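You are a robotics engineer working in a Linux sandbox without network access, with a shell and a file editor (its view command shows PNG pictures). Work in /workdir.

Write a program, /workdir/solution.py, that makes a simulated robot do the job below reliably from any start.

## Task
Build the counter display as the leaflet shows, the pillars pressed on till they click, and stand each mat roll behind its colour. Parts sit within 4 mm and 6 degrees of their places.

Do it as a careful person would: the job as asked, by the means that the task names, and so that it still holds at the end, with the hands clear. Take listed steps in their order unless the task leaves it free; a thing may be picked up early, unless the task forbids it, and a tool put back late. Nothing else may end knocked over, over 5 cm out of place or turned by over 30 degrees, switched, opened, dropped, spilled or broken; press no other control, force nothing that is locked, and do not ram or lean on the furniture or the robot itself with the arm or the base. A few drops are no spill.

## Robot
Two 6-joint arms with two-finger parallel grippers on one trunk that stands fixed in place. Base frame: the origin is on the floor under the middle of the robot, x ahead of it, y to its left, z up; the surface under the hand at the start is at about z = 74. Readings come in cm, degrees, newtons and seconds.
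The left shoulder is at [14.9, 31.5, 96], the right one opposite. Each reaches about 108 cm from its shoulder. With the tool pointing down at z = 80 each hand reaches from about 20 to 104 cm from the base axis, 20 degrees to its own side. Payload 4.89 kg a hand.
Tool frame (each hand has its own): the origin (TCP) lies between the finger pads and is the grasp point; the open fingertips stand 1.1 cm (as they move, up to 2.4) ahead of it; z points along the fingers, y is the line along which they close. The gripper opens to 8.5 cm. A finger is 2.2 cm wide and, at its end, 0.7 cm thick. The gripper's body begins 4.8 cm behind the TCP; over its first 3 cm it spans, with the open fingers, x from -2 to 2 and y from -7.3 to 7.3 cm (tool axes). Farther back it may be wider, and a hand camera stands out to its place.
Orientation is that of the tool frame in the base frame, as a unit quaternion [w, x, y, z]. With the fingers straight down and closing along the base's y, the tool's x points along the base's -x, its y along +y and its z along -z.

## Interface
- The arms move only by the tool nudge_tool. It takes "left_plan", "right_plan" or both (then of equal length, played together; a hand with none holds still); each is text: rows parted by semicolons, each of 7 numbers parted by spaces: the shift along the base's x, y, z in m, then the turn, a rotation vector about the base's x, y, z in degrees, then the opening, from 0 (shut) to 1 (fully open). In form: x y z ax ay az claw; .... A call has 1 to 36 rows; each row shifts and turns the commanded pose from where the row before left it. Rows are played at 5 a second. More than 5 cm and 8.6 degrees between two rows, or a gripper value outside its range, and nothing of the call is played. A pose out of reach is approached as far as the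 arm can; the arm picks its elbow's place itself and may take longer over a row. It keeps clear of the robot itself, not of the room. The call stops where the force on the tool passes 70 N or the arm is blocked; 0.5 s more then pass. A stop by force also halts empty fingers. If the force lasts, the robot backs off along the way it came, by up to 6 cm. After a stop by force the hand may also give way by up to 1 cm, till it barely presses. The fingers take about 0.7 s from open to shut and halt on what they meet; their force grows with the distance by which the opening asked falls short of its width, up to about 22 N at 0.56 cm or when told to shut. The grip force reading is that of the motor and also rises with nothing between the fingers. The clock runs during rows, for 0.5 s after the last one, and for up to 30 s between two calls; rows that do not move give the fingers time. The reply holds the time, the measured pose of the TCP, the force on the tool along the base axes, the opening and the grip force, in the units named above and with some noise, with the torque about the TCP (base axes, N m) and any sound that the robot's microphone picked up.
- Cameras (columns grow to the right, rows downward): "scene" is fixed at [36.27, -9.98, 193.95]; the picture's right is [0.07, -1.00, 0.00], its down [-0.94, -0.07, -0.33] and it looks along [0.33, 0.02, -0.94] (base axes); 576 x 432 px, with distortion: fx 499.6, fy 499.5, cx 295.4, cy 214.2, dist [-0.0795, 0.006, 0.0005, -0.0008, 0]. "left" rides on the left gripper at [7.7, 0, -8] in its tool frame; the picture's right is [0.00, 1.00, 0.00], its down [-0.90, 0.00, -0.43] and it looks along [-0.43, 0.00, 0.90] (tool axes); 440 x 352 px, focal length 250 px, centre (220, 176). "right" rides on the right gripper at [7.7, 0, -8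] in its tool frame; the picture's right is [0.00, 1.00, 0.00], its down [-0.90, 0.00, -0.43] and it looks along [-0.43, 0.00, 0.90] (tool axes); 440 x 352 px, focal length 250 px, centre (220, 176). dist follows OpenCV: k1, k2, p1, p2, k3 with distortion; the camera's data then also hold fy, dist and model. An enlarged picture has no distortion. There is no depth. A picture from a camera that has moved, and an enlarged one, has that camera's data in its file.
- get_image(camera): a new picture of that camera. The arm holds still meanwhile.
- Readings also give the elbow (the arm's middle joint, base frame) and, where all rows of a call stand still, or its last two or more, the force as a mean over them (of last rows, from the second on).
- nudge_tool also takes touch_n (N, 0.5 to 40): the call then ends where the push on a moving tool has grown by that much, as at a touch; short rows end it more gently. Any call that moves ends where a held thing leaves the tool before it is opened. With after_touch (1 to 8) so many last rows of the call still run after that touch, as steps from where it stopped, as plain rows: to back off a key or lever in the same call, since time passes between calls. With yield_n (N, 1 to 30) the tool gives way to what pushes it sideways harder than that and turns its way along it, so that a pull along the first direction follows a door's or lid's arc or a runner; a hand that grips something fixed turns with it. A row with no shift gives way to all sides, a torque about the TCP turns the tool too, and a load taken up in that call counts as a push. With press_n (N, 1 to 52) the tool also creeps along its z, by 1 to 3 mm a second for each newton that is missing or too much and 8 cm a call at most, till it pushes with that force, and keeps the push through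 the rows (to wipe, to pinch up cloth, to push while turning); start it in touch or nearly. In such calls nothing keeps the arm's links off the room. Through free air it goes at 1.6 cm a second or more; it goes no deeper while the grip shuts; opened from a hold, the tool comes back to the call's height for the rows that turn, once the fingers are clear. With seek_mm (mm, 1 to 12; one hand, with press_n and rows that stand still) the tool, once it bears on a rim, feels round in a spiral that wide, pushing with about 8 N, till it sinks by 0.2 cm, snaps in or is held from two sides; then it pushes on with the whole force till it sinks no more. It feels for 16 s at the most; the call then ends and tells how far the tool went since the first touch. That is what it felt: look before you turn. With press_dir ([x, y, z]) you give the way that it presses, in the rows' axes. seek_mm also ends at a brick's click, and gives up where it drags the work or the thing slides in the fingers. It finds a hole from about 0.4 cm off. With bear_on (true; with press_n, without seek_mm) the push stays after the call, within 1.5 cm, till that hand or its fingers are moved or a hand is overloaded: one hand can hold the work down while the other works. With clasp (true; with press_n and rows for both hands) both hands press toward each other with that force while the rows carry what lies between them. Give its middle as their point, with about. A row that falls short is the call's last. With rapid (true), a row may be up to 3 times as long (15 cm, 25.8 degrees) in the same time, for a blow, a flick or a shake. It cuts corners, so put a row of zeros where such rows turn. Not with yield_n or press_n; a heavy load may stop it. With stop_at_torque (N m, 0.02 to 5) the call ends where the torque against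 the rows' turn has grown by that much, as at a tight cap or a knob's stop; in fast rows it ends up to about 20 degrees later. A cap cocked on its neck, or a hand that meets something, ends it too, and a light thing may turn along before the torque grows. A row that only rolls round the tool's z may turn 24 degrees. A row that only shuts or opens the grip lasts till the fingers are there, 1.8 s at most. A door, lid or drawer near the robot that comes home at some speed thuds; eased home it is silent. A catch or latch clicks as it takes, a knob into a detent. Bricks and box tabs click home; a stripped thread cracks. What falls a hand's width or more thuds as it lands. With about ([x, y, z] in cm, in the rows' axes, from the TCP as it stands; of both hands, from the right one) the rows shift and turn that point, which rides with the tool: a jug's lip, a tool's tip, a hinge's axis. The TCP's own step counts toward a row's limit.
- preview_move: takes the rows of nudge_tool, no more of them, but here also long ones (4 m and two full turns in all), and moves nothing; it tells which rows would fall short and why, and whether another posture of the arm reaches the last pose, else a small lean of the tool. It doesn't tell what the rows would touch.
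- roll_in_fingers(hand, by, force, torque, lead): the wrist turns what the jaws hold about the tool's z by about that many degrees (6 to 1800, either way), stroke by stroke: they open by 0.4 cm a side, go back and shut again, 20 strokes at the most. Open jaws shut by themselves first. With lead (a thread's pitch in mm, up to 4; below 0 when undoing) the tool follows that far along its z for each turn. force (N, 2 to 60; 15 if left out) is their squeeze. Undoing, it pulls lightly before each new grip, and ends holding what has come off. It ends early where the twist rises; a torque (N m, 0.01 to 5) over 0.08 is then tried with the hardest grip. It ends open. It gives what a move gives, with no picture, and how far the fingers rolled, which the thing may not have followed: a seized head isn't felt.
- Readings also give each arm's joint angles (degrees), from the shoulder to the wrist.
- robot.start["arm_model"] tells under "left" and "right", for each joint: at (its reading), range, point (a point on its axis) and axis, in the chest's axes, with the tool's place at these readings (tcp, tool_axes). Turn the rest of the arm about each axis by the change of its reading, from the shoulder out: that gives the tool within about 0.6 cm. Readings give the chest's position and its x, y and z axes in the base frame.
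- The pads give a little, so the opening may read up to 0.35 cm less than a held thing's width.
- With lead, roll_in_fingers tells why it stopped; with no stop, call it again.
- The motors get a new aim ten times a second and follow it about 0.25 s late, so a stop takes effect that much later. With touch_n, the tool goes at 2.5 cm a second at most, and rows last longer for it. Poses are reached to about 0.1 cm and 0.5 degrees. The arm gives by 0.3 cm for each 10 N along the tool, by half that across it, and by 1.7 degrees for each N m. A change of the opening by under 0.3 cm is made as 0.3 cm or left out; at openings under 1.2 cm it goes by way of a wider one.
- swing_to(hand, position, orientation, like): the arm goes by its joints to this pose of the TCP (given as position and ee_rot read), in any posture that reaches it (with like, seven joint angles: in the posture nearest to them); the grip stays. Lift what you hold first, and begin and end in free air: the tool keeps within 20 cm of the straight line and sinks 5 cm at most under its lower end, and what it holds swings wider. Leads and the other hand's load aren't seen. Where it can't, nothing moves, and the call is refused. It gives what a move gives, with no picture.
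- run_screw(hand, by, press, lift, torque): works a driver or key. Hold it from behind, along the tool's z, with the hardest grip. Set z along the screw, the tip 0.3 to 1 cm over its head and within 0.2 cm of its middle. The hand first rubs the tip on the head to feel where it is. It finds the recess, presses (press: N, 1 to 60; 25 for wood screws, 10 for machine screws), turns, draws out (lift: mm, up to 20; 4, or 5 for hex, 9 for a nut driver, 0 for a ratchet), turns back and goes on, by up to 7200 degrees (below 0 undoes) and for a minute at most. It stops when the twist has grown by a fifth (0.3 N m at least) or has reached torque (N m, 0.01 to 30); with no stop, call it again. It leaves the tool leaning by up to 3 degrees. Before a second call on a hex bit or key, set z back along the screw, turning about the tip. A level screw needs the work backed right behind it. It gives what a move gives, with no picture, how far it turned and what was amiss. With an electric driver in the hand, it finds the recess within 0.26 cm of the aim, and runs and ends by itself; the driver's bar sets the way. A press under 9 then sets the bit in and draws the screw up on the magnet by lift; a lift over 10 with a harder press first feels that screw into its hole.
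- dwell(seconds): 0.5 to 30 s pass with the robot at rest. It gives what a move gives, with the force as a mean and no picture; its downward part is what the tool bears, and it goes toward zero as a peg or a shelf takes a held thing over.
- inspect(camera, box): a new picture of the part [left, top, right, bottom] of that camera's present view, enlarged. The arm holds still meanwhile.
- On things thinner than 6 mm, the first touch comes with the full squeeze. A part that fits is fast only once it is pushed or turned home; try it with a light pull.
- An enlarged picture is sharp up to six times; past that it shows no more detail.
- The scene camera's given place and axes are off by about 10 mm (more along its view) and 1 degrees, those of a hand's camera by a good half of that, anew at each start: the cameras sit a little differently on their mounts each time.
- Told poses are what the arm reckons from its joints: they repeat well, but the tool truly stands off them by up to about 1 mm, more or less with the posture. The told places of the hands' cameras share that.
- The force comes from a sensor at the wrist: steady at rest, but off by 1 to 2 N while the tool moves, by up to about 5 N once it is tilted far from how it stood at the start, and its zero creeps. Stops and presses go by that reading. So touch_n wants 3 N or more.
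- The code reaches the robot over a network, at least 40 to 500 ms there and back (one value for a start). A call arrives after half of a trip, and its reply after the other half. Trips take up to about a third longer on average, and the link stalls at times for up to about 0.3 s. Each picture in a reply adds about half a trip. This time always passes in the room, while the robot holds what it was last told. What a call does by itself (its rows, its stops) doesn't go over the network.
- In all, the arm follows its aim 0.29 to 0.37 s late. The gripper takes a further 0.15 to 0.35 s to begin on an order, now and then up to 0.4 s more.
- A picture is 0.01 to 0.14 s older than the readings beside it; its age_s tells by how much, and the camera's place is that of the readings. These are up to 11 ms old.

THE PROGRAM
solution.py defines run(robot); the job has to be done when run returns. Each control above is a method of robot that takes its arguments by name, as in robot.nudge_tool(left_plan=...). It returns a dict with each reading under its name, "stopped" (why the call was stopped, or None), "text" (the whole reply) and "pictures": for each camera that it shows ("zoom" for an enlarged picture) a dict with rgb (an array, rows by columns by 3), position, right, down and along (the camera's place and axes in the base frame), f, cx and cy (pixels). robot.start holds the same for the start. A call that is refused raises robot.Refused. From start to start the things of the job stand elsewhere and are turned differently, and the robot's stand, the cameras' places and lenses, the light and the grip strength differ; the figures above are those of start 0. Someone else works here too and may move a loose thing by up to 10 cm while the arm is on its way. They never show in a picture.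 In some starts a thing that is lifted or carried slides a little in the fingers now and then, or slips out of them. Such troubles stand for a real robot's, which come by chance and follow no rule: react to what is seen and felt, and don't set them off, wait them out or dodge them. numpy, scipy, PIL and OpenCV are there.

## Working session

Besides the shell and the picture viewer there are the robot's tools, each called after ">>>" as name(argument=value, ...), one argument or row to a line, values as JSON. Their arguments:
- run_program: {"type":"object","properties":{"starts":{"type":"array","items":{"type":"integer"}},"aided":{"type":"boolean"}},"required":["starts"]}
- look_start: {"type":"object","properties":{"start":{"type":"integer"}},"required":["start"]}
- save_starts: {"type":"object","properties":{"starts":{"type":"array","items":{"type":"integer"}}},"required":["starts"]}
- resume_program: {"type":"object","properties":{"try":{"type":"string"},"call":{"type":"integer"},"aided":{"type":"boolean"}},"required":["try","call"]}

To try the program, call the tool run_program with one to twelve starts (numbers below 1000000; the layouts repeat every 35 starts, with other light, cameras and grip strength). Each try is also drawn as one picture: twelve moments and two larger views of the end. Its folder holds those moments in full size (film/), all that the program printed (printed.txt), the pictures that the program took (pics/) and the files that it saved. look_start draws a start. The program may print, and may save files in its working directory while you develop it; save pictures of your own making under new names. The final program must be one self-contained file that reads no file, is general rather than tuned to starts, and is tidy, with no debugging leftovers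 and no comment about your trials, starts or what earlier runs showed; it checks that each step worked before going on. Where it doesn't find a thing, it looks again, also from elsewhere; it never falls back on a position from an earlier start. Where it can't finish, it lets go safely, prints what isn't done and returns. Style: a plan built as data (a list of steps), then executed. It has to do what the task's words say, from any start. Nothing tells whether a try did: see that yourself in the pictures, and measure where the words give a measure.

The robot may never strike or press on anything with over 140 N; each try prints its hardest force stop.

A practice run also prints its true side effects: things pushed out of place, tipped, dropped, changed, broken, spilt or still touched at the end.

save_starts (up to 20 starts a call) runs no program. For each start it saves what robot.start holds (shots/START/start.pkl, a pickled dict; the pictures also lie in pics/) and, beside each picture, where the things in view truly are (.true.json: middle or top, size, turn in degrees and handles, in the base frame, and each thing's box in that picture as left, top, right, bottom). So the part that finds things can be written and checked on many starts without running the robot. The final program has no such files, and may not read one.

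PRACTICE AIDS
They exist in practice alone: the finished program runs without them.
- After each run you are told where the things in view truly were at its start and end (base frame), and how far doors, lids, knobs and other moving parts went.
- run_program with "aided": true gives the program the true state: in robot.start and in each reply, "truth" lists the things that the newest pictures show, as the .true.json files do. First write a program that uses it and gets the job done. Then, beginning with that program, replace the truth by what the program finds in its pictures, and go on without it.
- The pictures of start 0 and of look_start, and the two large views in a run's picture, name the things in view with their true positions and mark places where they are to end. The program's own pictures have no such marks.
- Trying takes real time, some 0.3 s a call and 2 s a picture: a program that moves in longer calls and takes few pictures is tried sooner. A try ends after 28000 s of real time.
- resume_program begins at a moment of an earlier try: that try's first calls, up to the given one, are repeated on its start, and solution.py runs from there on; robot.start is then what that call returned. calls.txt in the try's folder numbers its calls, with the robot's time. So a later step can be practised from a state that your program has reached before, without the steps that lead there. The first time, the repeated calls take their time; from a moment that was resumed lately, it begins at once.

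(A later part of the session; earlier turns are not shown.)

```bash
cd /workdir; cat src/p6_job.py
```

```text
# ---------------------------------------------------------------- picking up and setting down

HEADROOM = 2.5


def side_of(thing):
    return "left" if thing.middle()[1] > 0 else "right"


def with_holder(work, part):
    holders = [holder for holder in work.loose("card holder") if distance(holder.pose, part.pose) < 3]
    return [part] + (holders if part.kind == "card" else [])


def examine(work, pillar):
    """A closer look at a lying pillar, to tell at which end its peg is."""
    arm = work.take_turn(side_of(pillar))
    work.view(arm, [pillar], (26, 32, 40), lambda sights, _: 5 * np.linalg.norm(sights + UP, axis=1))
    pictures = [arm.picture(np.vstack([pillar.corners() - 2, pillar.corners() + 2]))]
    guesses, others = variants(pillar), work.all_but(pillar)
    for guess in guesses:
        fit(pictures, [guess], [sliding([guess])], others, ROUGH + FINE)
    pillar.pose = max(guesses, key=lambda guess: support(pictures, [guess], others, 0.12)).pose
    if not follow(pictures, [pillar], [pillar], work.things):
        raise Trouble("the pillar is not where it was")


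def watch(work, arm, things):
    """Brings the other hand's camera to where it sees what this hand handles, and these things."""
    face, weight = things[0].pose[:3, 1], 1 if things[0].kind == "deck" else 9
    work.view(work.other(arm), things, (34, 44, 56),
              lambda sights, _: 6 * np.abs(sights[:, 2] + 0.5) - weight * np.abs(sights @ face))
    work.other(arm).is_watching = True


def watcher_picture(work, arm, around):
    picture = work.other(arm).picture(around)
    picture.blot(np.delete(arm.balls(), arm.load_rows(), 0), 0.6)
    return picture


def look_closely(work, arm, group):
    """A last look, with the hand just before them, at where these things are."""
    marks = work.marks() if group is work.display else group[:1]
    around = np.vstack([marks[0].corners() - 1, marks[0].corners() + 1])
    if marks[0].kind == "card":
        watch(work, arm, marks)
    picture = watcher_picture(work, arm, around) if marks[0].kind == "card" else arm.picture(around)
    if not follow([picture], marks, group, work.things):
        if group is work.display or len(group) > 1 or not follow_aslant([picture], marks[0], work.things):
            raise Trouble(f"the {marks[0].kind} is not where it was")


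def between_pads(tool, pose, hold):
    """The jaws centre a part and turn it to lie flat between them; along them it stays as it is."""
    slack = inv(tool) @ pose @ hold
    pitch = turn_between(np.eye(4), slack)[1]
    return tool @ offset([slack[0, 3], 0, slack[2, 3], 0, pitch, 0]) @ inv(hold)


def approach(work, source, side, number):
    """Brings an open hand to just before its grip on a part; returns the arm."""
    arm = work.take_turn(side)
    work.tried.append((side, number))
    work.travel(arm, source.best(side, number)[1] @ shift(z=-APPROACH), source.handling.opening)
    return arm


def pick_up(work, arm, source, number):
    part, handling = source.part, source.handling
    hold, group = handling.grips[number][1], with_holder(work, part)
    on_part = inv(part.pose) @ source.best(arm.side, number)[1]
    look_closely(work, arm, group)
    goal = part.pose @ on_part
    arm.go(goal @ shift(z=-APPROACH))
    if arm.feel(goal, 5) and distance(arm.tool, goal) > 0.3:
        arm.go(arm.tool @ shift(z=-APPROACH))
        raise Trouble(f"something is in the way to the {part.kind}")
    arm.go(goal)
    arm.set_opening(0)
    if not arm.holds(part):
        let_go(arm, part)
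        raise Trouble(f"the fingers missed the {part.kind}")
    twin = min(handling.twins, key=lambda t: np.abs(inv(t @ hold) @ on_part - np.eye(4)).sum())
    part.pose = part.pose @ twin
    motion = between_pads(arm.tool, part.pose, hold) @ inv(part.pose)
    for thing in group:
        thing.pose = motion @ thing.pose
    part.squeeze = arm.gap / handling.width if part.kind in COLUMNS else 1.0
    arm.hold(part)
    arm.grip, arm.origin = number, part.pose
    gripped, axis = arm.tool, part.pose[:3, 2] * np.sign(part.pose[2, 2])
    try:
        arm.go(shift(*(axis if axis[2] > 0.95 else UP) * (source.rise + 0.5)) @ gripped, 1.2)
    except Trouble:
        if arm.holds(part):
            arm.feel(gripped, 4)
            let_go(arm, part)
        raise


def let_go(arm, part):
    """Eases the grip, so that the part settles between the pads, then opens and backs off."""
    arm.hold(None)
    part.squeeze = 1.0
    arm.play([arm.tool] * 3, HANDLING[part.kind].width + 0.4)
    arm.set_opening(HANDLING[part.kind].opening)
    arm.go(arm.tool @ shift(z=-APPROACH), 1.5)


def set_down(work, arm, pose):
    """Lowers the load at a free place till it bears on something, and lets go of it."""
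    part = arm.load
    rise = rise_to_free(Thing(part.kind, pose), work.all_but(part))
    work.park(work.other(arm))
    work.travel(arm, shift(z=rise + HEADROOM) @ pose @ inv(arm.in_hand))
    find_in_hand(work, arm, [arm.picture(part.corners())])
    if not arm.feel(shift(z=rise) @ pose @ inv(arm.in_hand), 8):
        arm.feel(shift(z=-1.5) @ pose @ inv(arm.in_hand), 4)
    let_go(arm, part)
    part.pose = placed(pose, (*part.pose[:2, 3], pose[2, 3]))  # it has settled on its underside


def free_places(work, part, near):
    """The stances of a part on the bare table, the nearest to this point first."""
    others = work.all_but(part)
    rests = [turn(z=yaw) for yaw in (range(0, 360, 30) if part.kind == "deck" else [0])]
    if part.is_rod() and part.is_lying():
        rests += [turn(z=yaw) @ RESTS[part.kind][1][0] for yaw in range(0, 360, 45)]
    for x, y in sorted(GRID[::8, ::8].reshape(-1, 2), key=lambda place: np.linalg.norm(place - near)):
        for rest in rests:
            resting = Thing(part.kind, shift(x, y, TABLE_TOP) @ rest)
            if work.is_over_table(resting) and room_around(resting, others) > 2.5:
                yield Stance(resting, others, HEADROOM)


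def put_down(work, arm):
    """Frees a hand of its load: the card goes back into its holder, other parts onto the table."""
    if arm.load.kind == "card":
        return set_down(work, arm, arm.origin)
    for stop in free_places(work, arm.load, arm.origin[:2, 3]):
        pose = stop.gripped(arm.side, arm.grip)
        tools = [shift(z=height) @ pose @ inv(arm.in_hand) for height in (0, stop.lift)]
        if stop.best(arm.side, arm.grip)[0] < 2 and reachable(arm.side, tools).all():
            return set_down(work, arm, pose)
    raise Trouble(f"no room for the {arm.load.kind}")


def move_over(work, source, target):
    """Takes a part to a place on the table from which one grip brings it to its target."""
    if choose_grip(source, source)[0] < np.inf:
        for stop in free_places(work, source.part, target.part.middle()[:2] - (12, 0)):
            cost, side, number = choose_grip(source, stop, work.tried)
            if cost < np.inf and choose_grip(stop, target)[0] < EASY:
                arm = approach(work, source, side, number)
                pick_up(work, arm, source, number)
                return set_down(work, arm, stop.gripped(side, number))
    raise Trouble(f"no grip serves for the {source.part.kind}")


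# ---------------------------------------------------------------- dragging things within reach

# Where the fingertips go down. The base clings to the table, so there they hook into a recess.
PRESS_SPOTS = {"base": [(x, y, 2.0) for x, y in RECESSES],
               "deck": [(x, -1.3, 0.6) for x in either_way(2.9, 9.7)],
               "card holder": [(0, y, 1.6) for y in either_way(2.6)]}
RUN_UP = 1.8


def can_be_dragged(thing):
    return thing.is_lying() if thing.is_rod() else thing.kind in PRESS_SPOTS


def on_fingertips(tool):
    """This tool pose, moved so that the lowest edge of the shut fingertips is where its TCP was."""
    return tool @ shift(*np.sign(tool[2, :2].round(3)) * (1.1, 0.7), -fingertip(0))


def pressing_poses(thing, way):
    """Tool poses with the shut fingertips on top of a thing or behind a rod, and the shift off it."""
    if thing.is_rod():
        (radius, _, reach), back = thing.solids()[0].half, -way / np.linalg.norm(way)
        spots = [thing.middle() + (reach + behind) * back - radius / 2 * UP for behind in (0.7, 2.0)]
        yaw, off, rolls = yaw_of(thing.pose @ turn(y=-90)), shift(*RUN_UP * back), (0, 90)
    else:
        spots = apply(thing.pose, PRESS_SPOTS[thing.kind])
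        yaw, off, rolls = yaw_of(thing.pose), shift(z=0.6), (0,)
    leans = [on_fingertips(pointing(yaw + heading, tilt, roll))
             for tilt in either_way(0, 20, 35, 45, 55) for heading in range(0, 360, 45) for roll in rolls]
    return np.array([shift(*spot) @ lean for spot in spots for lean in leans]), off


def track(way):
    return [shift(*step) for step in np.linspace(0 * way, way, int(np.linalg.norm(way) / 1.5) + 2)]


def choose_press(work, pressed, group, way):
    """The cheapest way for a hand to drag these things so far: cost, side, tool pose just off them."""
    tools, off = pressing_poses(pressed, way)
    hand, others = hand_balls(0), work.all_but(*group) + [THE_TABLE]
    near = [off @ tools @ shift(z=-back) for back in (0, APPROACH / 2, APPROACH)]
    swept = near + [step @ poses for step in track(way) for poses in (tools, near[-1])]
    choices = []
    for side in MIRROR:
        own = clearance(side, near, hand, group).reshape(-1, len(tools)).min(0)
        gaps = clearance(side, swept, hand, others).reshape(-1, len(tools)).min(0)
        costs = strain(side, swept).reshape(-1, len(tools)).max(0) + 3 * tools[:, 2, 2]
        costs += 0.1 * np.linalg.norm(tools[:, :2, 3] - pressed.pose[:2, 3], axis=1)
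        costs += work.dice.uniform(0, work.setbacks / 2, len(costs))  # after a trouble: some other way
        costs[(own < 0.3) | (gaps < 0.15)] = np.inf
        choices.append((costs.min(), side, near[0][costs.argmin()]))
    return min(choices, key=lambda choice: choice[0])


def push_along(arm, start, way):
    """Pushes a lying rod at its end, as the fingers would slip on its top; tells whether it went."""
    back = -RUN_UP * way / np.linalg.norm(way)
    jammed = arm.feel(start, 5) or arm.feel(shift(*way - back) @ start, 12)
    arm.go(shift(*back) @ arm.tool)
    return not jammed


def press_along(arm, start, way):
    """Presses on a thing and moves along the table; tells whether the fingers got there."""
    arm.go(start)
    touched = arm.feel(shift(z=-1.8) @ start, 4)
    goal = shift(*way) @ arm.tool
    if touched:
        arm.play(straight(arm.tool, goal, 0.6), press_n=12, press_dir=[0, 0, -1])
    arrived = distance(arm.tool, goal) < 1
    arm.go(shift(z=1.8) @ arm.tool)
    return arrived


def drag(work, group, way):
    """Moves these things along the table with the shut fingers on one of them; False if no hand can."""
    pressed = list(filter(can_be_dragged, group))[-1]
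    cost, side, tool = choose_press(work, pressed, group, way)
    if cost == np.inf:
        return False
    arm, on_thing = work.take_turn(side), inv(pressed.pose) @ tool
    work.travel(arm, tool @ shift(z=-APPROACH), 0)
    if group[0].kind != "card holder":
        look_closely(work, arm, group)
        work.park(work.other(arm))
    work.homes.setdefault(pressed.kind, pressed.pose[:3, 3])
    arrived = (push_along if pressed.is_rod() else press_along)(arm, pressed.pose @ on_thing, way)
    arm.go(arm.tool @ shift(z=-APPROACH / 2))
    if not arrived:
        raise Trouble(f"the fingers did not take the {pressed.kind} along")
    for thing in group:
        thing.pose = shift(*way) @ thing.pose
    return True


def is_free(work, group, way):
    """Whether these things can go so far along the table without meeting others."""
    for thing in group:
        places = [replace(thing, pose=step @ thing.pose) for step in track(way)]
        rooms = [room_around(place, work.all_but(*group)) for place in places]
        if min(rooms) < min(rooms[0] - 0.5, 0.7) or not work.is_over_table(places[-1]):
            return False
    return True


def drag_till(work, group, serves):
    """Drags things the shortest way to where they serve, as judged from their motion; False if none."""
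    if group[0].is_rod():
        directions = [sign * group[0].pose[:3, 2] * (1, 1, 0) for sign in (1, -1)]
    else:
        directions = [apply(turn(z=aside), (-1, 0, 0)) for aside in sorted(range(-75, 76, 25), key=abs)]
    for length, direction in product(range(3, 25, 2), directions):
        way = length * direction
        if is_free(work, group, way) and serves(shift(*way)) and serves(shift(*way - direction)):
            if drag(work, group, way):
                work.survey()
                return True
    return False


def pull_base(work, target):
    """Drags the base nearer unless a hand gets at this target, and the card's hand at the slot."""
    seated = Thing("card", work.display[0].pose @ CARD_PLACE)
    slot = Stance(seated, work.display + work.loose("leaflet"), 2 * HEADROOM)
    sides = [side_of(card) for card in work.loose("card")]

    def serves(motion):
        now, later = (stance.moved(work.display, motion) for stance in (target, slot))
        return choose_grip(now, now)[0] < BLIND and all(later.is_served_by(side) for side in sides)

    return work.carrier().kind == "base" and not serves(np.eye(4)) and drag_till(work, work.display, serves)


def pull_part(work, source, target):
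    """Drags a part that no grip serves for to where one does. The card needs one for its whole way."""
    group = with_holder(work, source.part)

    def cost(motion):
        moved = source.moved(group, motion)
        return choose_grip(moved, target if source.part.kind == "card" else moved)[0]

    if cost(np.eye(4)) < np.inf or not can_be_dragged(group[-1]):
        return False
    return any(drag_till(work, group, lambda motion: cost(motion) < limit) for limit in (EASY, np.inf))


# ---------------------------------------------------------------- putting in

# How far a part may be off in the fingers: slid down, turned as well, anyhow, or once measured.
SLID = np.array([0.1, 0.08, 0.5, 0.4, 0.3, 0.4])
TURNED = np.array([0.1, 0.08, 0.5, 0.4, 4.0, 0.4])
ASKEW = np.array([1.0, 0.1, 1.0, 1.0, 10.0, 1.0])
STEADY = np.array([0.08, 0.04, 0.1, 0.2, 0.2, 0.2])
ACROSS = np.array([0, 1, 0, 1, 0, 1])  # which of these go across the pads
# Where else a part may have got to in the fingers, how far off that may be, and how doubtful it is.
SLIPS = [(shift(z=z), SLID, 0.04 * abs(z)) for z in (1, -1, -2, -3)] + [(shift(z=-0.5), ASKEW, 0.15)]
SLIPS += [(turn(y=pitch), TURNED, 0.04) for pitch in either_way(5, 11)]
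WIDE_SLIPS = [(shift(x), ASKEW, 0.12) for x in either_way(2, 4, 6)]
CLICK_FORCE = 20
SLOT_PLAY = 3  # by so many degrees the card may lean in its slot
WATCHED = ("deck", "card")  # the hand that holds these cannot see where they go
AIMS = 0.3 * np.vstack([np.zeros((2, 3)), circle(6)[[1, 4, 2, 5, 0, 3]], 2 * circle(4)])


def level_frame(tool):
    """The frame at the fingers with z upward and y along the line on which they close."""
< truncated lines 329-348 >
...ss

    def better(best, rivals, apart):
        """A rival counts only where it differs from the simpler guess by more than the noise."""
        unlike = [rival for rival in rivals if np.abs(rival[1].corners() - best[1].corners()).max() > apart]
        return max([best] + unlike, key=lambda pair: pair[0])

    score, guess = better(fitted(np.eye(4), SLID, 0), [fitted(np.eye(4), TURNED, 0)], 0.3)
    if score < 0.75:
        slips = SLIPS + WIDE_SLIPS * (part.kind in WATCHED)
        score, guess = better((score, guess), [fitted(*slip) for slip in slips], 0.5)
    if score > 0.3:
        part.pose = guess.pose
        arm.hold(part)
    return score > 0.3


def pictures_of(work, arm, part, seat, enlarged=True):
    """Pictures of a part and its seat: that of the working hand, then that of the watching one."""
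    carrier = work.carrier()
    around = (carrier.pose @ seat)[:3, 3] + (4 if part.kind == "pillar" else 7) * circle(8)
    pictures = [arm.picture(np.vstack([part.corners(), around]) if enlarged else None)]
    if work.other(arm).is_watching:
        both = np.vstack([part.corners(), carrier.corners()])
        pictures.append(watcher_picture(work, arm, both if enlarged else None))
    return pictures


def relate(work, pictures, part, freedom):
    """Fits a part and the display in the same pictures; tells whether the display is there."""
    marks, before = work.marks(), [member.pose for member in work.display]
    cameras = [Freedom([picture], [0.12] * 3 + [0.2] * 3) for picture in pictures]
    follow(pictures, marks, work.display, work.things, 0.7)
    fit(pictures, marks + [part], [sliding(work.display, 0.3), freedom] + cameras, work.things, FINE)
    if support(pictures, marks, work.things) > needed(marks[0]):
        return True
    for member, pose in zip(work.display, before):
        member.pose = pose
    return False


def sight_in(work, arm, seat):
    """Measures how the load sits in the hand and where the display stands; False if it is gone."""
    part = arm.load
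    pictures = pictures_of(work, arm, part, seat)
    if not find_in_hand(work, arm, pictures) and work.setbacks < 2:  # later on, touch has to tell
        raise Trouble(f"the {part.kind} has shifted too far in the fingers")
    if not relate(work, pictures, part, play_in_hand(arm, part, STEADY)):
        part.pose = arm.tool @ arm.in_hand
        return False
    arm.hold(part)
    return True


def hover(work, arm, place):
    """Carries the load to above its place on the base; returns the seat on the carrier."""
    part = arm.load
    target = Stance(Thing(part.kind, work.display[0].pose @ place), work.all_but(part), HEADROOM)
    if target.best(arm.side, arm.grip)[0] == np.inf:
        raise Trouble(f"this grip does not serve for the {part.kind}")
    seated = target.gripped(arm.side, arm.grip)
    work.park(work.other(arm))
    work.travel(arm, shift(z=target.lift) @ seated @ inv(arm.in_hand))
    if part.kind in WATCHED:
        watch(work, arm, [part] + work.marks())
    return inv(work.carrier().pose) @ seated, target.rise


def line_up(work, arm, seat, rise):
    """Brings the load straight over its seat, so high above it; False if the display is gone."""
    for _ in range(4):
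        if not sight_in(work, arm, seat):
            return False
        wanted = shift(z=rise) @ work.carrier().pose @ seat
        error = replace(arm.load, pose=wanted).corners() - arm.load.corners()
        if np.abs(error[:, :2]).max() > 1.0:
            arm.go(shift(z=HEADROOM) @ wanted @ inv(arm.in_hand), 1.0)
            continue
        arm.go(wanted @ inv(arm.in_hand), 1.0)
        if np.abs(error[:, :2]).max() < 0.15 and np.abs(error[:, 2]).max() < HEADROOM + 0.5:
            break
    return True


def sits(work, part, seat):
    found, wanted = part.corners(), replace(part, pose=work.carrier().pose @ seat).corners()
    return (np.abs(np.sort(found[:, 2]) - np.sort(wanted[:, 2])).max() < 0.55
            and np.linalg.norm((found - wanted).mean(0)[:2]) < 0.75)


def put_in(work, arm, place):
    """Carries the load to its place and lowers it in; returns its seat on the carrier."""
    part = arm.load
    seat, rise = hover(work, arm, place)
    for aim in AIMS:
        if not line_up(work, arm, seat, rise):
            pictures = pictures_of(work, arm, part, seat, False)
            work.rise(arm, 12)
            if not work.locate_display(pictures + pictures_of(work, arm, part, seat, False), work.things):
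                raise Trouble("the display is not where it was")
            seat, rise = hover(work, arm, place)
            continue
        aside = shift(*level_frame(arm.tool)[:3, :3] @ aim)
        goal = aside @ work.carrier().pose @ seat @ inv(arm.in_hand)
        if any(aim):
            arm.go(shift(z=rise) @ goal)
        arm.feel(shift(z=-0.9) @ goal, 9 if part.kind == "pillar" else 6)
        if part.kind == "pillar" and 0.45 < arm.tool[2, 3] - goal[2, 3] < 1.8:
            arm.seek(CLICK_FORCE)
        short = arm.tool[2, 3] - goal[2, 3]
        if part.kind == "pillar" and "snap" in arm.heard:
            return seat
        if part.kind in COLUMNS and short < 4:
            return seat  # it is through the deck, which would come along if it were drawn out askew
        if short < 0.45 and part.kind not in WATCHED:
            return seat
        # A wide part that is caught at one end turns in the fingers, so the height alone is no proof.
        if short < 0.45 and sight_in(work, arm, seat) and sits(work, part, seat):
            return seat
        arm.go(shift(z=max(rise, short + 1.2)) @ goal, 1.0)
        if not work.other(arm).is_watching:  # from the side it shows best how the part leans
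            watch(work, arm, [part] + work.marks())
    raise Trouble(f"the {part.kind} does not go in")


def press_home(arm, force):
    """Pushes straight down; tells whether the catch has clicked."""
    if "snap" not in arm.heard:
        arm.feel(shift(z=-2.0) @ arm.tool, force, 0.25)
    return "snap" in arm.heard


def press_with_fingertips(arm, pillar):
    """Pushes on a pillar's peg with the shut fingers, harder than its catch can withstand."""
    corner = np.sign(arm.tool[2, 0]) * -1.0 * min(abs(arm.tool[2, 0]) * 8, 1)
    on_peg = placed(arm.tool, apply(pillar.pose, 7.1 * UP)) @ shift(-corner, 0, -fingertip(0))
    start = arm.tool
    arm.go(shift(z=2) @ start)
    arm.set_opening(0)
    arm.go(shift(z=1.5) @ on_peg)
    arm.feel(shift(z=-0.5) @ on_peg, 4)
    press_home(arm, 28)
    arm.go(shift(z=2) @ start)
    arm.set_opening(HANDLING["pillar"].opening)


def check_seat(work, arm, part, seat):
    """Looks at the part just let go of, which has to sit in its seat; returns how it leans."""
    pictures, others = pictures_of(work, arm, part, seat), work.all_but(part)
    play = [0.3, 0.3, 0.5, 2, 2, 2 * (part.kind == "deck")]
    if part.kind == "card":
        play = [0.2, 0.02, 0.1, 2, 0.3, 0.1]
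        guesses = [Thing("card", part.pose @ turn(x=lean)) for lean in either_way(0, SLOT_PLAY)]
        part.pose = max(guesses, key=lambda guess: support(pictures, [guess], others, 0.25)).pose
    if not relate(work, pictures, part, Freedom([part], play)):
        raise Trouble("the display is not where it was")
    if best_support(pictures, part, work.things) < 0.35:
        raise Trouble(f"the {part.kind} is not in its seat")
    if not sits(work, part, seat):
        raise Trouble(f"the {part.kind} does not sit right")
    lean, part.pose = part.pose[:3, 2] - UP, work.carrier().pose @ seat
    return lean


def set_upright(work, arm, card, seat, lean):
    """A card that leans in the play of its slot is gripped again and let go of further over."""
    tool = arm.tool @ shift(z=APPROACH)
    for _ in range(3):
        if np.degrees(np.linalg.norm(lean)) < SLOT_PLAY / 2:
            break
        tool = shift(*-0.15 * lean / np.linalg.norm(lean)) @ tool
        arm.go(tool, 1.0)
        arm.set_opening(0)
        let_go(arm, card)
        lean = check_seat(work, arm, card, seat)


# ---------------------------------------------------------------- the job

ATTEMPTS, ROUNDS = 5, 3


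@dataclass
class Fitting:
    """The step that fits one part: its place on the base and, once done, the part that sits there."""
    kind: str
    place: np.ndarray
    name: str
    part: Thing = None

    def is_open(self, work):
        return self.part not in work.display

    def do(self, work):
        fit_part(work, self)

    def finish(self, work, part):
        self.part = part
        work.display.append(part)


@dataclass
class PuttingBack:
    """The step that takes a thing back to where it stood, in case it had to be dragged nearer."""
    kind: str
    name: str

    def way_home(self, work):
        return work.homes[self.kind] - work.loose(self.kind)[0].pose[:3, 3]

    def is_open(self, work):
        return self.kind in work.homes and np.linalg.norm(self.way_home(work)) > 2

    def do(self, work):
        if not any(drag(work, work.loose(self.kind), share * self.way_home(work)) for share in (1, 0.8, 0.6)):
            raise Trouble(f"no hand gets at the {self.kind}")


def make_plan(base):
    """The leaflet's steps. Of like parts the farthest go first, so the hand need not pass them."""
    def farthest_first(places, side):
        shoulder = apply(inv(base.pose) @ MIRROR[side], SHOULDER)[:2]
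        return sorted(places, key=lambda place: -np.linalg.norm(place - shoulder))

    colour_at = {x: kind for kind, x in COLUMNS.items()}
    plan = [Fitting("pillar", shift(x, y, 2.0), f"pillar {number + 1} on its stud")
            for number, (x, y) in enumerate(farthest_first(STUDS, "right"))]
    plan += [Fitting("deck", shift(z=8.0), "the deck on the pillars")]
    plan += [Fitting(colour_at[x], shift(x, y, 1.2), f"the {'front' if y < 0 else 'back'} {colour_at[x]}")
             for x, y in farthest_first(RECESSES, "left")]
    return plan + [Fitting("card", CARD_PLACE, "the header card in its slot"),
                   PuttingBack("card holder", "the card's holder back in its place")]


def choose_part(work, step):
    """The loose part that suits a step best, as it stands and as it is to stand."""
    seated = Thing(step.kind, work.display[0].pose @ step.place)
    parts = work.loose(step.kind)
    in_the_way = ([part for part in parts if seated.gap(part.middle()) < 2]
                  or [part for part in parts if part.corners()[:, 2].min() > TABLE_TOP + 1.5])
    if not parts:
        raise Trouble(f"no {step.kind} is to be seen")
    return min(((Stance(part, work.all_but(part), skews=SKEWS if step.kind == "card" else (0,)),
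                 Stance(seated, work.all_but(part), HEADROOM)) for part in in_the_way or parts),
               key=lambda stances: choose_grip(*stances, work.tried)[0])


def fetch(work, step):
    """Takes a part for this step with a grip that serves at its place; returns arm and part."""
    for arm in work.loaded():
        return arm, arm.load
    source, target = choose_part(work, step)
    # A pillar or roll that already stands in its seat is not lifted: it might take more along.
    stays = source.part.is_rod() and sits(work, source.part, work.seat(step.place))
    if pull_base(work, target):
        source, target = choose_part(work, step)
    if pull_part(work, source, target):
        source, target = choose_part(work, step)
    if step.kind == "pillar" and source.part.is_lying():
        examine(work, source.part)
        source, target = choose_part(work, step)
    if choose_grip(source, target)[0] >= BLIND and step.kind != "card" and not stays:
        move_over(work, source, target)
        source, target = choose_part(work, step)
    cost, side, number = choose_grip(source, target, work.tried)
    if cost == np.inf:
        raise Trouble(f"no grip serves for the {step.kind}")
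    arm = approach(work, source, side, number)
    if not stays:
        pick_up(work, arm, source, number)
    return arm, source.part


def fit_part(work, step):
    arm, part = fetch(work, step)
    seat, arm.heard = work.seat(step.place), ""
    if arm.load:
        seat = put_in(work, arm, step.place)
        clicked = step.kind == "pillar" and press_home(arm, CLICK_FORCE)
        part.pose = work.carrier().pose @ seat
        if clicked:
            step.finish(work, part)
            return let_go(arm, part)
        let_go(arm, part)
    lean = check_seat(work, arm, part, seat)
    if step.kind == "pillar":
        press_with_fingertips(arm, part)
        check_seat(work, arm, part, seat)
    if step.kind == "card":
        set_upright(work, arm, part, seat, lean)
    step.finish(work, part)


def free_hands(work, keep=None):
    """Forgets a load that is gone and puts down one that is held, unless it is of this kind."""
    for arm in work.loaded():
        if not arm.holds(arm.load):
            work.things.remove(arm.load)
            arm.hold(None)
        elif arm.load.kind != keep:
            put_down(work, arm)


def get_ready(work):
    """Takes stock of the table; after a trouble it looks anew, from more places."""
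    for work.setbacks in range(ROUNDS):
        try:
            return work.survey(work.calibrate())
        except Trouble as trouble:
            print(f"looking round: {trouble}")
    raise Trouble("gave up on looking round")


def carry_out(work, step):
    """Does a step; after a trouble it surveys the table and tries anew."""
    work.tried = []
    for work.setbacks in range(ATTEMPTS):
        try:
            if work.setbacks:
                free_hands(work, keep="card" if work.setbacks != 3 else None)
                work.survey()
            if step.is_open(work):
                step.do(work)
            return
        except Trouble as trouble:
            print(f"{step.name}: {trouble}")
    raise Trouble(f"gave up on {step.name}")


def withdraw(work):
    """Leaves the hands empty and clear of everything."""
    try:
        free_hands(work)
    except Trouble as trouble:
        print(trouble)
        for arm in work.loaded():
            arm.feel(placed(arm.tool, at_height(arm.tool[:2, 3], 0)), 4)
            let_go(arm, arm.load)
    work.park_both()


def open_steps(work, plan):
    return [step for step in plan if step.is_open(work)]


def run(robot):
    work, plan = Workplace(robot), []
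    try:
        get_ready(work)
        plan = make_plan(work.display[0])
        for _ in range(ROUNDS):
            for step in plan:
                carry_out(work, step)
            work.survey()
            if not open_steps(work, plan):
                break
    except Trouble as trouble:
        print(trouble)
    try:
        withdraw(work)
    except Trouble as trouble:
        print(f"clearing the hands: {trouble}")
    undone = [step.name for step in open_steps(work, plan)] if plan else ["everything"]
    print("Not done: " + ", ".join(undone) if undone else "The display is built.")
```

```bash
cd /workdir; ls runs/061_start199 runs/061_start199/pics | head -120; cat runs/061_start202/log.txt | cut -c1-220 | head -60
```

```text
runs/061_start199:
calls.txt
dev.pkl
film
film.png
log.txt
pics
printed.txt
solution.py

runs/061_start199/pics:
000_left.json
000_left.png
000_right.json
000_right.png
000_scene.json
000_scene.png
005_right.json
005_right.png
008_right.json
008_right.png
011_right.json
011_right.png
015_left.json
015_left.png
017_left.json
017_left.png
020_left.json
020_left.png
022_left.json
022_left.png
025_left.json
025_left.png
027_left.json
027_left.png
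030_left.json
030_left.png
034_right.json
034_right.png
037_right.json
037_right.png
039_right.json
039_right.png
042_right.json
042_right.png
047_zoom.json
047_zoom.png
055_zoom.json
055_zoom.png
067_zoom.json
067_zoom.png
078_right.json
078_right.png
080_right.json
080_right.png
083_right.json
083_right.png
086_left.json
086_left.png
089_left.json
089_left.png
091_left.json
091_left.png
094_zoom.json
094_zoom.png
102_right.json
102_right.png
104_right.json
104_right.png
107_right.json
107_right.png
110_left.json
110_left.png
112_left.json
112_left.png
115_left.json
115_left.png
117_zoom.json
117_zoom.png
121_right.json
121_right.png
123_right.json
123_right.png
125_right.json
125_right.png
129_left.json
129_left.png
131_left.json
131_left.png
133_left.json
133_left.png
136_zoom.json
136_zoom.png
144_right.json
144_right.png
146_right.json
146_right.png
148_right.json
148_right.png
152_left.json
152_left.png
154_left.json
154_left.png
156_left.json
156_left.png
159_zoom.json
159_zoom.png
162_right.json
162_right.png
164_right.json
164_right.png
166_right.json
166_right.png
170_left.json
170_left.png
172_left.json
172_left.png
174_left.json
174_left.png
177_zoom.json
  82.1 #32   LOCATE True base* 0.99 deck 0.99 leaf 0.83 card 0.91 red  0.66 pink 0.75 purp 0.75 red  0.77 pink 0.72 purp 0.62 roll 0.96 pill 0.84 pill 0.90 pill 0.90 pill 0.85
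  82.1 #32  STEP pillar 1 on its stud
 121.6 #34    PICK pillar left grip 4 tilt 15 at [78.75 -14.38 74] cost 0.0
 121.6 #35     settle pillar True pic 14 moved [-.08 -.01 0] sup 0.95 err [-.13 .01 .05] tilt 0.0/0
 126.9 #37     . l 5 None   p [78.46, -14.28, 79.15] F [0.6, 0.3, 0.6] gap 3.85
 135.3 #42    sight True pic 15 inhand [-.04 .01 .01] [.11 -.10 -.07] sup 0.87 carrier [.03 -.04] 0.04 sup 0.94 err [-.05 .06 -.01] tilt 0.2/0 | err [-.01 -.09 0] yaw 0.2
 140.2 #44    . l 9    p [92.2, 5.0, 81.12] F [0.6, 0.1, 1.4] gap 2.0
 142.3 #45    . l 20  heard snap p [92.18, 5.02, 81.02] F [0.2, 0.5, 1.3] gap 2.0
 142.3 #45   press_home -> True
 148.2 #48  STEP pillar 2 on its stud
 159.5 #50    PICK pillar right grip 4 tilt 15 at [68.45 -27.21 74] cost 0.0
 159.5 #51     settle pillar True pic 16 moved [.04 .01 0] sup 0.94 err [.09 -.01 .05] tilt 0.0/0
 164.8 #53     . r 5 None   p [68.33, -27.18, 79.05] F [-0.6, 0.8, -0.4] gap 3.76
 173.9 #58    sight True pic 17 inhand [.01 .05 .02] [.22 -.04 -.10] sup 0.88 carrier [.05 .05] -0.13 sup 0.95 err [.09 .05 .01] tilt 0.2/0 | err [.03 -.04 0] yaw 0.1
 178.8 #60    . r 9    p [91.94, -6.47, 81.21] F [-0.6, -0.1, 0.2] gap 2.0
 180.9 #61    . r 20  heard snap p [91.94, -6.45, 81.09] F [-0.1, -0.2, 0.6] gap 2.0
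 180.9 #61   press_home -> True
 186.5 #64  STEP pillar 3 on its stud
 199.9 #66    PICK pillar left grip 4 tilt 15 at [61.16 -9.01 74] cost 0.0
 199.9 #67     settle pillar True pic 18 moved [-.10 .04 0] sup 0.95 err [-.13 .03 .05] tilt 0.0/0
 205.1 #69     . l 5 None   p [60.88, -8.89, 79.14] F [0.5, 0.6, 0.6] gap 3.76
 212.8 #73      . l None stopped in row 7 (left hand): the held thing left the tool; the commanded pose is now the measured one   p [70.17, 3.5, 85.39] F [0.1, 0.0, -0.3] gap 0.0
 212.8 #73      !! travel Trouble the pillar has slipped out of the fingers
 212.8 #73  free_hands -> 
 219.0 #74    . l None None heard thud, thud, thud, thud p [45.0, 54.99, 110.05] F [-0.1, -0.7, 0.3] gap 0.0
 256.9 #87   LOCATE False base* 0.97 pill* 0.90 pill* 0.86 deck 0.99 leaf 0.83 card 0.85 red  0.69 pink 0.74 purp 0.76 red  0.72 pink 0.74 purp 0.69 roll 0.92 pill 0.87
 315.7 #101  LOCATE False base* 0.96 pill* 0.88 pill* 0.89 deck 0.99 leaf 0.82 card 0.89 red  0.71 pink 0.78 purp 0.76 red  0.74 pink 0.75 purp 0.72 roll 0.94 pill 0.88
 315.7 #101 STEP pillar 3 on its stud
 355.7 #103   PICK pillar right grip 4 tilt 15 at [71.28 -20.30 74] cost 0.0
 355.7 #104    settle pillar True pic 31 moved [.02 .07 0] sup 0.94 err [.01 .07 .05] tilt 0.0/0
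 360.7 #106    . r 5 None   p [71.15, -20.24, 79.11] F [-0.2, 0.5, 0.5] gap 3.85
 369.2 #111   sight True pic 32 inhand [-.02 .05 .05] [.29 -.02 -.12] sup 0.87 carrier [.07 .11] 0.04 sup 0.90 err [.04 .10 .02] tilt 0.5/0 | err [.04 .07 0] yaw 0.1
 374.1 #113   . r 9    p [71.48, 5.66, 81.24] F [0.5, 1.4, 1.0] gap 2.0
 376.1 #114   . r 20  heard snap p [71.5, 5.63, 81.14] F [-0.1, 1.1, 0.8] gap 2.0
 376.1 #114  press_home -> True
 382.0 #117 STEP pillar 4 on its stud
 382.0 #117   !! fetch Trouble no pillar is to be seen
 382.0 #117 free_hands -> 
 426.4 #131  LOCATE False base* 0.95 pill* 0.90 pill* 0.87 pill* 0.84 deck 0.99 leaf 0.84 card 0.85 red  0.69 pink 0.76 purp 0.77 red  0.73 pink 0.72 purp 0.68 roll 0.92
 486.6 #145  LOCATE False base* 0.96 pill* 0.91 pill* 0.87 pill* 0.88 deck 0.99 leaf 0.82 card 0.91 red  0.72 pink 0.78 purp 0.77 red  0.74 pink 0.76 purp 0.73 roll 0.95
 486.6 #145 STEP pillar 4 on its stud
 486.6 #145   !! fetch Trouble no pillar is to be seen
 486.6 #145 free_hands -> 
 559.7 #159  LOCATE False base* 0.95 pill* 0.90 pill* 0.87 pill* 0.84 deck 0.99 leaf 0.84 card 0.87 red  0.66 pink 0.73 purp 0.78 red  0.73 pink 0.73 purp 0.69 roll 0.92
 617.4 #173  LOCATE False base* 0.95 pill* 0.91 pill* 0.89 pill* 0.86 deck 0.99 leaf 0.81 card 0.91 red  0.70 pink 0.77 purp 0.77 red  0.74 pink 0.75 purp 0.74 roll 0.95
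 617.4 #173 STEP pillar 4 on its stud
 617.4 #173   !! fetch Trouble no pillar is to be seen
 617.4 #173 free_hands -> 
 690.3 #187  LOCATE False base* 0.95 pill* 0.90 pill* 0.87 pill* 0.85 deck 0.99 leaf 0.85 card 0.84 red  0.62 pink 0.72 purp 0.79 red  0.70 pink 0.72 purp 0.68 roll 0.92
 748.4 #201  LOCATE False base* 0.95 pill* 0.90 pill* 0.89 pill* 0.86 deck 0.99 leaf 0.82 card 0.90 red  0.67 pink 0.78 purp 0.78 red  0.73 pink 0.76 purp 0.72 roll 0.94
 748.4 #201 STEP pillar 4 on its stud
 748.4 #201   !! fetch Trouble no pillar is to be seen
 748.4 #201 free_hands -> 
 821.2 #215  LOCATE False base* 0.95 pill* 0.92 pill* 0.85 pill* 0.84 deck 0.99 leaf 0.83 card 0.87 red  0.68 pink 0.73 purp 0.77 red  0.71 pink 0.73 purp 0.66 roll 0.92
 878.6 #229  LOCATE False base* 0.95 pill* 0.90 pill* 0.88 pill* 0.87 deck 0.99 leaf 0.82 card 0.92 red  0.72 pink 0.76 purp 0.76 red  0.74 pink 0.76 purp 0.72 roll 0.94
 878.6 #229 STEP pillar 4 on its stud
 878.6 #229   !! fetch Trouble no pillar is to be seen
 878.6 #229 free_hands -> 
 911.7 #230 FINAL card 28.74/0 deck 39.75/0 pill 0.06/0 pill 0.06/0 pill 0.08/0 pill 114.66/90 roll 12.48/0 roll 15.75/0 roll 17.97/0 roll 20.40/0 roll 23.61/0 roll 25.51/0
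 911.7 #230 END real 944s cpu 303s pics 81
```

```bash
cd /workdir; cat src/p4_motion.py
```

```text
# ---------------------------------------------------------------- the arms

def camera_axes(shot):
    pose, axes = np.eye(4), np.column_stack([shot["right"], shot["down"], shot["along"]])
    pose[:3, :3] = Rotation.from_matrix(axes).as_matrix()
    return pose


class Arm:
    """One arm: its readings, its camera and what it holds."""

    def __init__(self, robot, side):
        self.robot, self.side = robot, side
        self.load, self.in_hand = None, None
        self.grip, self.origin = None, None  # which grip the load is held with, and where it was
        self.heard, self.is_watching = "", False
        self.mount, self.hand_margin = np.eye(4), 0.7
        self.gains = np.ones(3, np.float32)
        self.read(robot.start)
        self.opening = self.gap

    def read(self, reply):
        w, x, y, z = reply[self.side + "_ee_rot"]
        tool = shift(*reply[self.side + "_position"])
        tool[:3, :3] = Rotation.from_quat([x, y, z, w]).as_matrix()
        self.set_tool(tool)
        self.gap = reply[self.side + "_finger_gap"]
        self.heard += str(reply.get("heard") or "")

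    def call(self, control, **arguments):
        try:
            return getattr(self.robot, control)(**arguments)
        except self.robot.Refused as refusal:
            raise Trouble(f"refused: {refusal}") from None

    def set_tool(self, tool):
        self.tool = tool
        if self.load:
            self.load.pose = tool @ self.in_hand

    def hold(self, thing):
        self.load = thing
        self.in_hand = inv(self.tool) @ thing.pose if thing else None

    def holds(self, part):
        width = HANDLING[part.kind].width
        return 0.8 * width - 0.2 < self.gap < width + 0.4

    def check_load(self):
        if self.load and not self.holds(self.load):
            raise Trouble(f"the {self.load.kind} has slipped out of the fingers")

    def carried(self):
        """The balls of hand and load in the tool frame."""
        load = Thing(self.load.kind, self.in_hand).solids()[:2] if self.load else []
        return np.vstack([hand_balls(self.gap)] + [solid.balls() for solid in load])

    def balls(self, tool=None):
        centres, radii = arm_balls(self.side, self.tool if tool is None else tool, self.carried())
        return np.nan_to_num(np.column_stack([centres[0], radii]))

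    def load_rows(self):
        """Which of the balls belong to the load."""
        return slice(len(hand_balls(0)), len(self.carried()))

    def play(self, poses, opening=None, **options):
        """Goes through these poses; tells whether the motion was stopped on the way."""
        self.opening = self.opening if opening is None else opening
        claw = min(self.opening / FULL_GAP, 1)
        rows = [" ".join(f"{value:.5f}" for value in (*(b - a)[:3, 3] / 100, *turn_between(a, b), claw))
                for a, b in zip([self.tool] + poses, poses)]
        for first in range(0, len(rows), 36):
            plan = {self.side + "_plan": "; ".join(rows[first:first + 36])}
            reply = self.call("nudge_tool", **plan, **options)
            self.read(reply)
            self.check_load()
            if reply["stopped"]:
                return True
        return False

    def take_way(self, way, opening=None):
        if self.play(way + way[-1:], opening) or distance(self.tool, way[-1]) > 1.5:
            raise Trouble("the arm was stopped on its way")

    def go(self, goal, step=2.0):
        self.take_way(straight(self.tool, goal, step))

    def feel(self, goal, force, step=0.5):
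        """Goes straight on till the goal or a touch; tells whether it touched."""
        if self.play(straight(self.tool, goal, step), touch_n=force):
            return True
        held_back = distance(self.tool, goal) > 0.8
        if held_back:  # it presses more softly than asked: the aim is taken back to where the tool is
            self.play(straight(self.tool, shift(*(self.tool - goal)[:3, 3]) @ self.tool))
        return held_back

    def seek(self, force):
        """Feels round for the way in, then pushes straight down with this force."""
        self.play([self.tool] * 3, press_n=force, press_dir=[0, 0, -1], seek_mm=6)

    def set_opening(self, opening):
        self.play([self.tool], opening)

    def picture(self, around=None):
        """A picture of the hand's camera, enlarged around these points if any are given."""
        if around is None:
            shot = self.call("get_image", camera=self.side)["pictures"][self.side]
        else:
            shot = self.call("inspect", camera=self.side, box=self.box_around(around))["pictures"]["zoom"]
        # The camera's axes are told more finely than the hand's, but its place is less sure.
        self.set_tool(placed(camera_axes(shot) @ inv(CAMERA), self.tool[:3, 3]))
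        picture = Picture(shot, self.tool @ CAMERA @ self.mount, self.gains)
        hand = hand_balls(self.gap)
        picture.blot(np.column_stack([apply(self.tool, hand[:, :3]), hand[:, 3]]), self.hand_margin)
        self.gains = picture.gains
        return picture

    def box_around(self, points):
        whole = self.robot.start["pictures"][self.side]
        size = np.array(whole["rgb"].shape[1::-1])
        local = apply(inv(self.tool @ CAMERA @ self.mount), points)
        pixels = whole["f"] * local[:, :2] / np.maximum(local[:, 2:], 1) + (whole["cx"], whole["cy"])
        low, high = (pixels.min(0) - 12).clip(0, size), (pixels.max(0) + 12).clip(0, size)
        extent = size * np.clip(((high - low) / size).max(), 0.2, 1)
        corner = ((low + high - extent) / 2).clip(0, size - extent)
        return [int(value) for value in (*corner, *(corner + extent))]


# ---------------------------------------------------------------- keeping clear

FAR = 4.0


def clearance(side, tools, carried, things, other_arm=None):
    """For each tool pose the least gap to the things and the other arm; -inf if out of reach."""
    tools = np.reshape(tools, (-1, 4, 4))
    gaps, within = np.full(len(tools), -np.inf), reachable(side, tools)
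    if not within.any():
        return gaps
    centres, radii = arm_balls(side, tools[within], carried)
    radii = np.broadcast_to(radii, centres.shape[:2])
    least = np.full(radii.shape, FAR)
    for thing in things:
        corners = thing.corners()
        low, high = corners.min(0), corners.max(0)
        near = (np.abs(centres - (low + high) / 2) < (high - low) / 2 + radii[..., None] + FAR).all(-1)
        if near.any():
            least[near] = np.minimum(least[near], thing.gap(centres[near]) - radii[near])
    if other_arm is not None:
        apart = cdist(centres.reshape(-1, 3), other_arm[:, :3]) - other_arm[:, 3]
        least = np.minimum(least, apart.min(1).reshape(least.shape) - radii - 2)
    gaps[within] = least.min(1)
    return gaps


def strain(side, tools):
    """A cost that grows as the joints near their limits."""
    joints = solve_arm(side, tools)[0]
    margin = np.minimum(joints - JOINT_LOW, JOINT_HIGH - joints)
    return np.nan_to_num((np.maximum(1 - margin / 20, 0) ** 2).sum(1), nan=np.inf)


def joint_way(side, start, goal):
    """The poses after start on the way by the joints, each within one row of the last."""
    first, last = solve_arm(side, [start, goal])[0]
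    count = int(np.abs(last - first).max() / 8) + 1
    while True:
        way = [tool_at(side, first + (last - first) * k / count) for k in range(1, count)] + [goal]
        longest = max(max(distance(a, b) / 4.4, np.linalg.norm(turn_between(a, b)) / 8)
                      for a, b in zip([start] + way, way))
        if longest <= 1:
            return way
        count = int(count * longest) + 1


def plain_exits(side, end):
    """Ways out of a tight place, upward and towards the shoulder: cost, corner, last pose."""
    inward = (apply(MIRROR[side], SHOULDER) - end[:3, 3]) * [1, 1, 0]
    inward /= np.linalg.norm(inward)
    for up, back in product((0, 3, 6, 10, 14, 19, 25, 32), (0, 7, 16, 28)):
        for early in (0, 0.5) if up and back else (0,):
            yield up + 1.2 * back + early, shift(z=up * early) @ end, shift(*up * UP + back * inward) @ end


def odd_exits(side, end):
    """The plain ways out and many more, in all directions and with the tool turning."""
    yield from plain_exits(side, end)
    dice = np.random.default_rng(0)
    for _ in range(300):
        way, spin = dice.uniform((-15, -15, 0), (15, 15, 25)), dice.normal(0, (12, 12, 70))
        corner = placed(turn(z=spin[2] * dice.random()) @ end, end[:3, 3] + UP * way[2] * dice.random())
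        last = placed(turn(*spin) @ end, end[:3, 3] + way)
        yield np.linalg.norm(way) + np.linalg.norm(spin) / 5, corner, last


def route(side, start, goal, gaps):
    """A way of one row per pose from start to goal, judged by the function gaps."""
    def free(exits, end):
        allowed, found, options = min(gaps([end])[0] - 0.1, 1.0), [], list(exits(side, end))
        for (cost, corner, via), room in zip(options, gaps([via for _, _, via in options])):
            if room > 2:
                way = [pose for a, b in ((end, corner), (corner, via)) if not np.allclose(a, b)
                       for pose in straight(a, b, 3)]
                rooms = gaps(way + [via])
                drags = any(gap < -0.6 and np.hypot(*(pose - end)[:2, 3]) > 0.1
                            for pose, gap in zip(way, rooms))
                if rooms.min() > allowed and not drags:
                    found.append((cost + 25 * (room < 2.8), way))
        return sorted(found, key=lambda pair: pair[0])[:45]

    first = []
    if not reachable(side, start)[0]:
        near = [start @ offset(sign * size * row) for size in (1, 2.5, 4) for sign in (-1, 1)
                for row in np.diag([1, 1, 1, 2, 2, 2])]
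        start = max(near, key=lambda tool: gaps([tool])[0])
        first = [start]
    if not reachable(side, [start, goal]).all():
        raise Trouble("the pose is out of reach")
    for exits in (plain_exits, odd_exits):
        pairs = product(free(exits, start), free(exits, goal))
        for (_, out), (_, into) in sorted(pairs, key=lambda pair: pair[0][0] + pair[1][0]):
            way = joint_way(side, ([start] + out)[-1], ([goal] + into)[-1])
            if gaps(way).min() > 2:
                return first + out + out[-1:] + way + ([goal] + into)[::-1]
    raise Trouble("no free way")


def viewpoints(side, point, away):
    """Tool poses whose camera sees this point, clear of the fingers, from so far away."""
    heading = np.degrees(np.arctan2(*(point - apply(MIRROR[side], SHOULDER))[1::-1]))
    turns = [pointing(heading + aside, tilt, roll) for tilt in (0, 15, 30, 45)
             for aside in ((-45, 0, 45) if tilt else (0,)) for roll in range(-180, 180, 20)]
    sight = apply(CAMERA, np.array([0, -0.14, 0.99]) * away)
    return np.array([placed(tool, point - tool[:3, :3] @ sight) for tool in turns])


# ---------------------------------------------------------------- choosing grips

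APPROACH = 5.0


@dataclass
class Handling:
    """How a kind of part is gripped. A grip is a cost and the tool's pose on the part."""
    width: float
    opening: float
    twins: list
    grips: list
    give: float = 1.0  # how freely the part sits across the pads


def grip(point, tilt, ahead, heading=0):
    """The tool, leaning by tilt, with this point of the part so far ahead of its TCP."""
    return shift(*point) @ pointing(heading, tilt) @ shift(z=-ahead)


def tip_grip(height, tilt, radius, room=0.17):
    """A grip with the fingertips' corners only, so far above what a lying rod rests on."""
    sine, cosine = np.sin(np.radians(abs(tilt))), abs(np.cos(np.radians(tilt)))
    return grip((0, 0, height), tilt, fingertip(2 * radius) - (radius - room - 1.1 * cosine) / sine)


def either_way(*tilts):
    return sorted({sign * tilt for tilt in tilts for sign in (1, -1)})


def blind(tilt):
    """The cost of a grip that puts the camera over a rod's top, from where it misses the seat."""
    return BLIND * (tilt < -10)


EASY, BLIND = 8, 20  # costs of grips
ABOUT_AXIS = [turn(z=angle) for angle in range(0, 360, 15)]
ROLL_HANDLING = Handling(
    3.2, 4.7, ABOUT_AXIS + [twin @ shift(z=15) @ turn(x=180) for twin in ABOUT_AXIS],
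    [(abs(tilt - 20) / 10 + cost, grip((0, 0, height), tilt, ahead)) for tilt in (0, 10, 20, 30, 45)
     for cost, height, ahead in ((0, 13.0, 0.8), (0.4, 13.8, 1.3))]
    + [(cost + blind(tilt), tip_grip(height, tilt, 1.6, 0.4))
       for cost, height in ((5, 11.5), (7, 13.8)) for tilt in either_way(45, 60)]
    + [(6 + abs(height - 7.5), tip_grip(height, tilt, 1.6, 0.5))
       for height in (7.5, 10.5, 13.5) for tilt in either_way(90, 115)])
HANDLING = {
    "pillar": Handling(
        2.0, 3.8, ABOUT_AXIS,
        [(abs(tilt - 10) / 30 + blind(tilt), grip((0, 0, 4.4), tilt, 0.7))
         for tilt in either_way(0, 15, 30, 45)]
        + [(2 + abs(tilt) / 40 + blind(tilt), tip_grip(4.2, tilt, 1.0)) for tilt in either_way(45, 55, 65)]
        + [(4 + abs(height - 3), tip_grip(height, tilt, 1.0, 0.4))
           for height in (0.8, 2.0, 3.0, 4.0, 5.2) for tilt in either_way(60, 90, 120)]),
    "deck": Handling(
        1.5, 3.6, [np.eye(4)],
        [(abs(tilt) / 25 + abs(x) / 3,
          grip((x, SLOT, 0.8 + 1.1 * np.sin(np.radians(abs(tilt)))), tilt, fingertip(1.5), heading))
         for x in either_way(0, 3) for tilt in either_way(0, 15, 30, 45) for heading in (0, 180)]),
    "card": Handling(
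        0.4, 6.0, [np.eye(4), turn(z=180)],
        [(abs(tilt) / 30 + abs(x) / 6, grip((x, 0, 13.3), tilt, min(abs(tilt) / 26 - 1.2, 0.9)))
         for x in either_way(0, 3.5, 6.5) for tilt in either_way(0, 20, 40, 55, 70)],
        give=0.2),
    **dict.fromkeys(COLUMNS, ROLL_HANDLING),
}
SKEWS = either_way(0, 6, 12, 17, 22)


def room_around(thing, others):
    """The least gap between a thing and the others."""
    balls = np.vstack([solid.balls() for solid in thing.solids()[:2]])
    return min((other.gap(balls[:, :3]) - balls[:, 3]).min() for other in others)


def rise_to_free(thing, others, room=0.9):
    """How far a thing must go straight up to be so far clear of the others."""
    for rise in np.arange(2, 20, 0.5):
        if room_around(Thing(thing.kind, shift(z=rise) @ thing.pose), others) > room:
            break
    return rise


class Stance:
    """A part at a place, and what it costs to grip it or let it go there."""

    def __init__(self, part, things, headroom=0.0, skews=(0,)):
        self.part, self.things, self.skews = part, things, skews
        self.handling = HANDLING[part.kind]
        self.rise = rise_to_free(part, things)
        self.lift = self.rise + headroom
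        self.escape = rise_to_free(part, things, 2.8)
        self.known = {}

    def moved(self, group, motion):
        """The stance after the part and these things have made this motion."""
        part = replace(self.part, pose=motion @ self.part.pose)
        things = [replace(each, pose=motion @ each.pose) if each in group else each for each in self.things]
        return Stance(part, things, self.lift - self.rise, self.skews)

    def best(self, side, number):
        """The cost and the tool's pose for one of the part's grips, in its best variant."""
        if (side, number) not in self.known:
            hold = self.handling.grips[number][1]
            square = [self.part.pose @ twin @ hold for twin in self.handling.twins]
            tools = np.array([placed(turn(z=skew) @ tool, tool[:3, 3])
                              for skew in self.skews for tool in square])
            costs = np.repeat(np.abs(self.skews) / 2.5, len(self.handling.twins)) + self.costs(side, tools)
            self.known[side, number] = costs.min(), tools[costs.argmin()]
        return self.known[side, number]

    def is_served_by(self, side):
        return any(self.best(side, number)[0] < np.inf for number in range(len(self.handling.grips)))

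    def gripped(self, side, number):
        """The part's pose, turned into the twin on which this grip is best."""
        return self.best(side, number)[1] @ inv(self.handling.grips[number][1])

    def costs(self, side, tools):
        raised = shift(z=self.lift) @ tools
        costs = 2 * strain(side, tools) + strain(side, raised) + np.where(tools[:, 2, 2] < -0.2, 0, np.inf)
        costs += np.minimum(strain(side, shift(z=self.escape) @ tools), 2) / 2
        able = np.isfinite(costs)
        if able.any():
            hand = hand_balls(self.handling.opening)
            near = [tools[able] @ shift(z=-back) for back in (0, 1.5, 3, APPROACH)]
            above = [shift(z=self.lift * share) @ tools[able] for share in (0.3, 0.6, 1)]
            own = clearance(side, near, hand, [self.part, THE_TABLE]).reshape(4, -1).min(0)
            gaps = clearance(side, near + above, hand, self.things).reshape(7, -1).min(0)
            roll = solve_arm(side, tools[able])[0][:, 5]
            fits = (own > 0.15) & (gaps > 0.2)
            costs[able] += np.where(fits, 3 * np.maximum(1 - gaps, 0) + np.abs(roll) / 400, np.inf)
        return costs


def choose_grip(source, target, tried=()):
    """The cheapest way to carry a part with one grip: cost, side, grip number."""
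    best = (np.inf, None, None)
    grips = source.handling.grips
    for number in np.argsort([cost for cost, _ in grips]):
        for side in MIRROR:
            cost = grips[number][0] + 0.7 * tried.count((side, number))
            for stance in (source, target):
                cost += stance.best(side, number)[0] if cost < best[0] else 0
            if cost < best[0]:
                best = (cost, side, number)
    return best
```

```bash
cd /workdir; python3 - <<'E'
from PIL import Image
ims=[Image.open(f'runs/061_start199/pics/{n}.png').convert('RGB') for n in ['094_zoom','117_zoom','136_zoom','159_zoom']]
print([i.size for i in ims])
W=max(i.size[0] for i in ims);H=max(i.size[1] for i in ims)
o=Image.new('RGB',(2*W,2*H))
for k,i in enumerate(ims): o.paste(i,((k%2)*W,(k//2)*H))
o.save('v/a.png')
E
```

```text
[(440, 352), (440, 352), (440, 352), (440, 352)]
```

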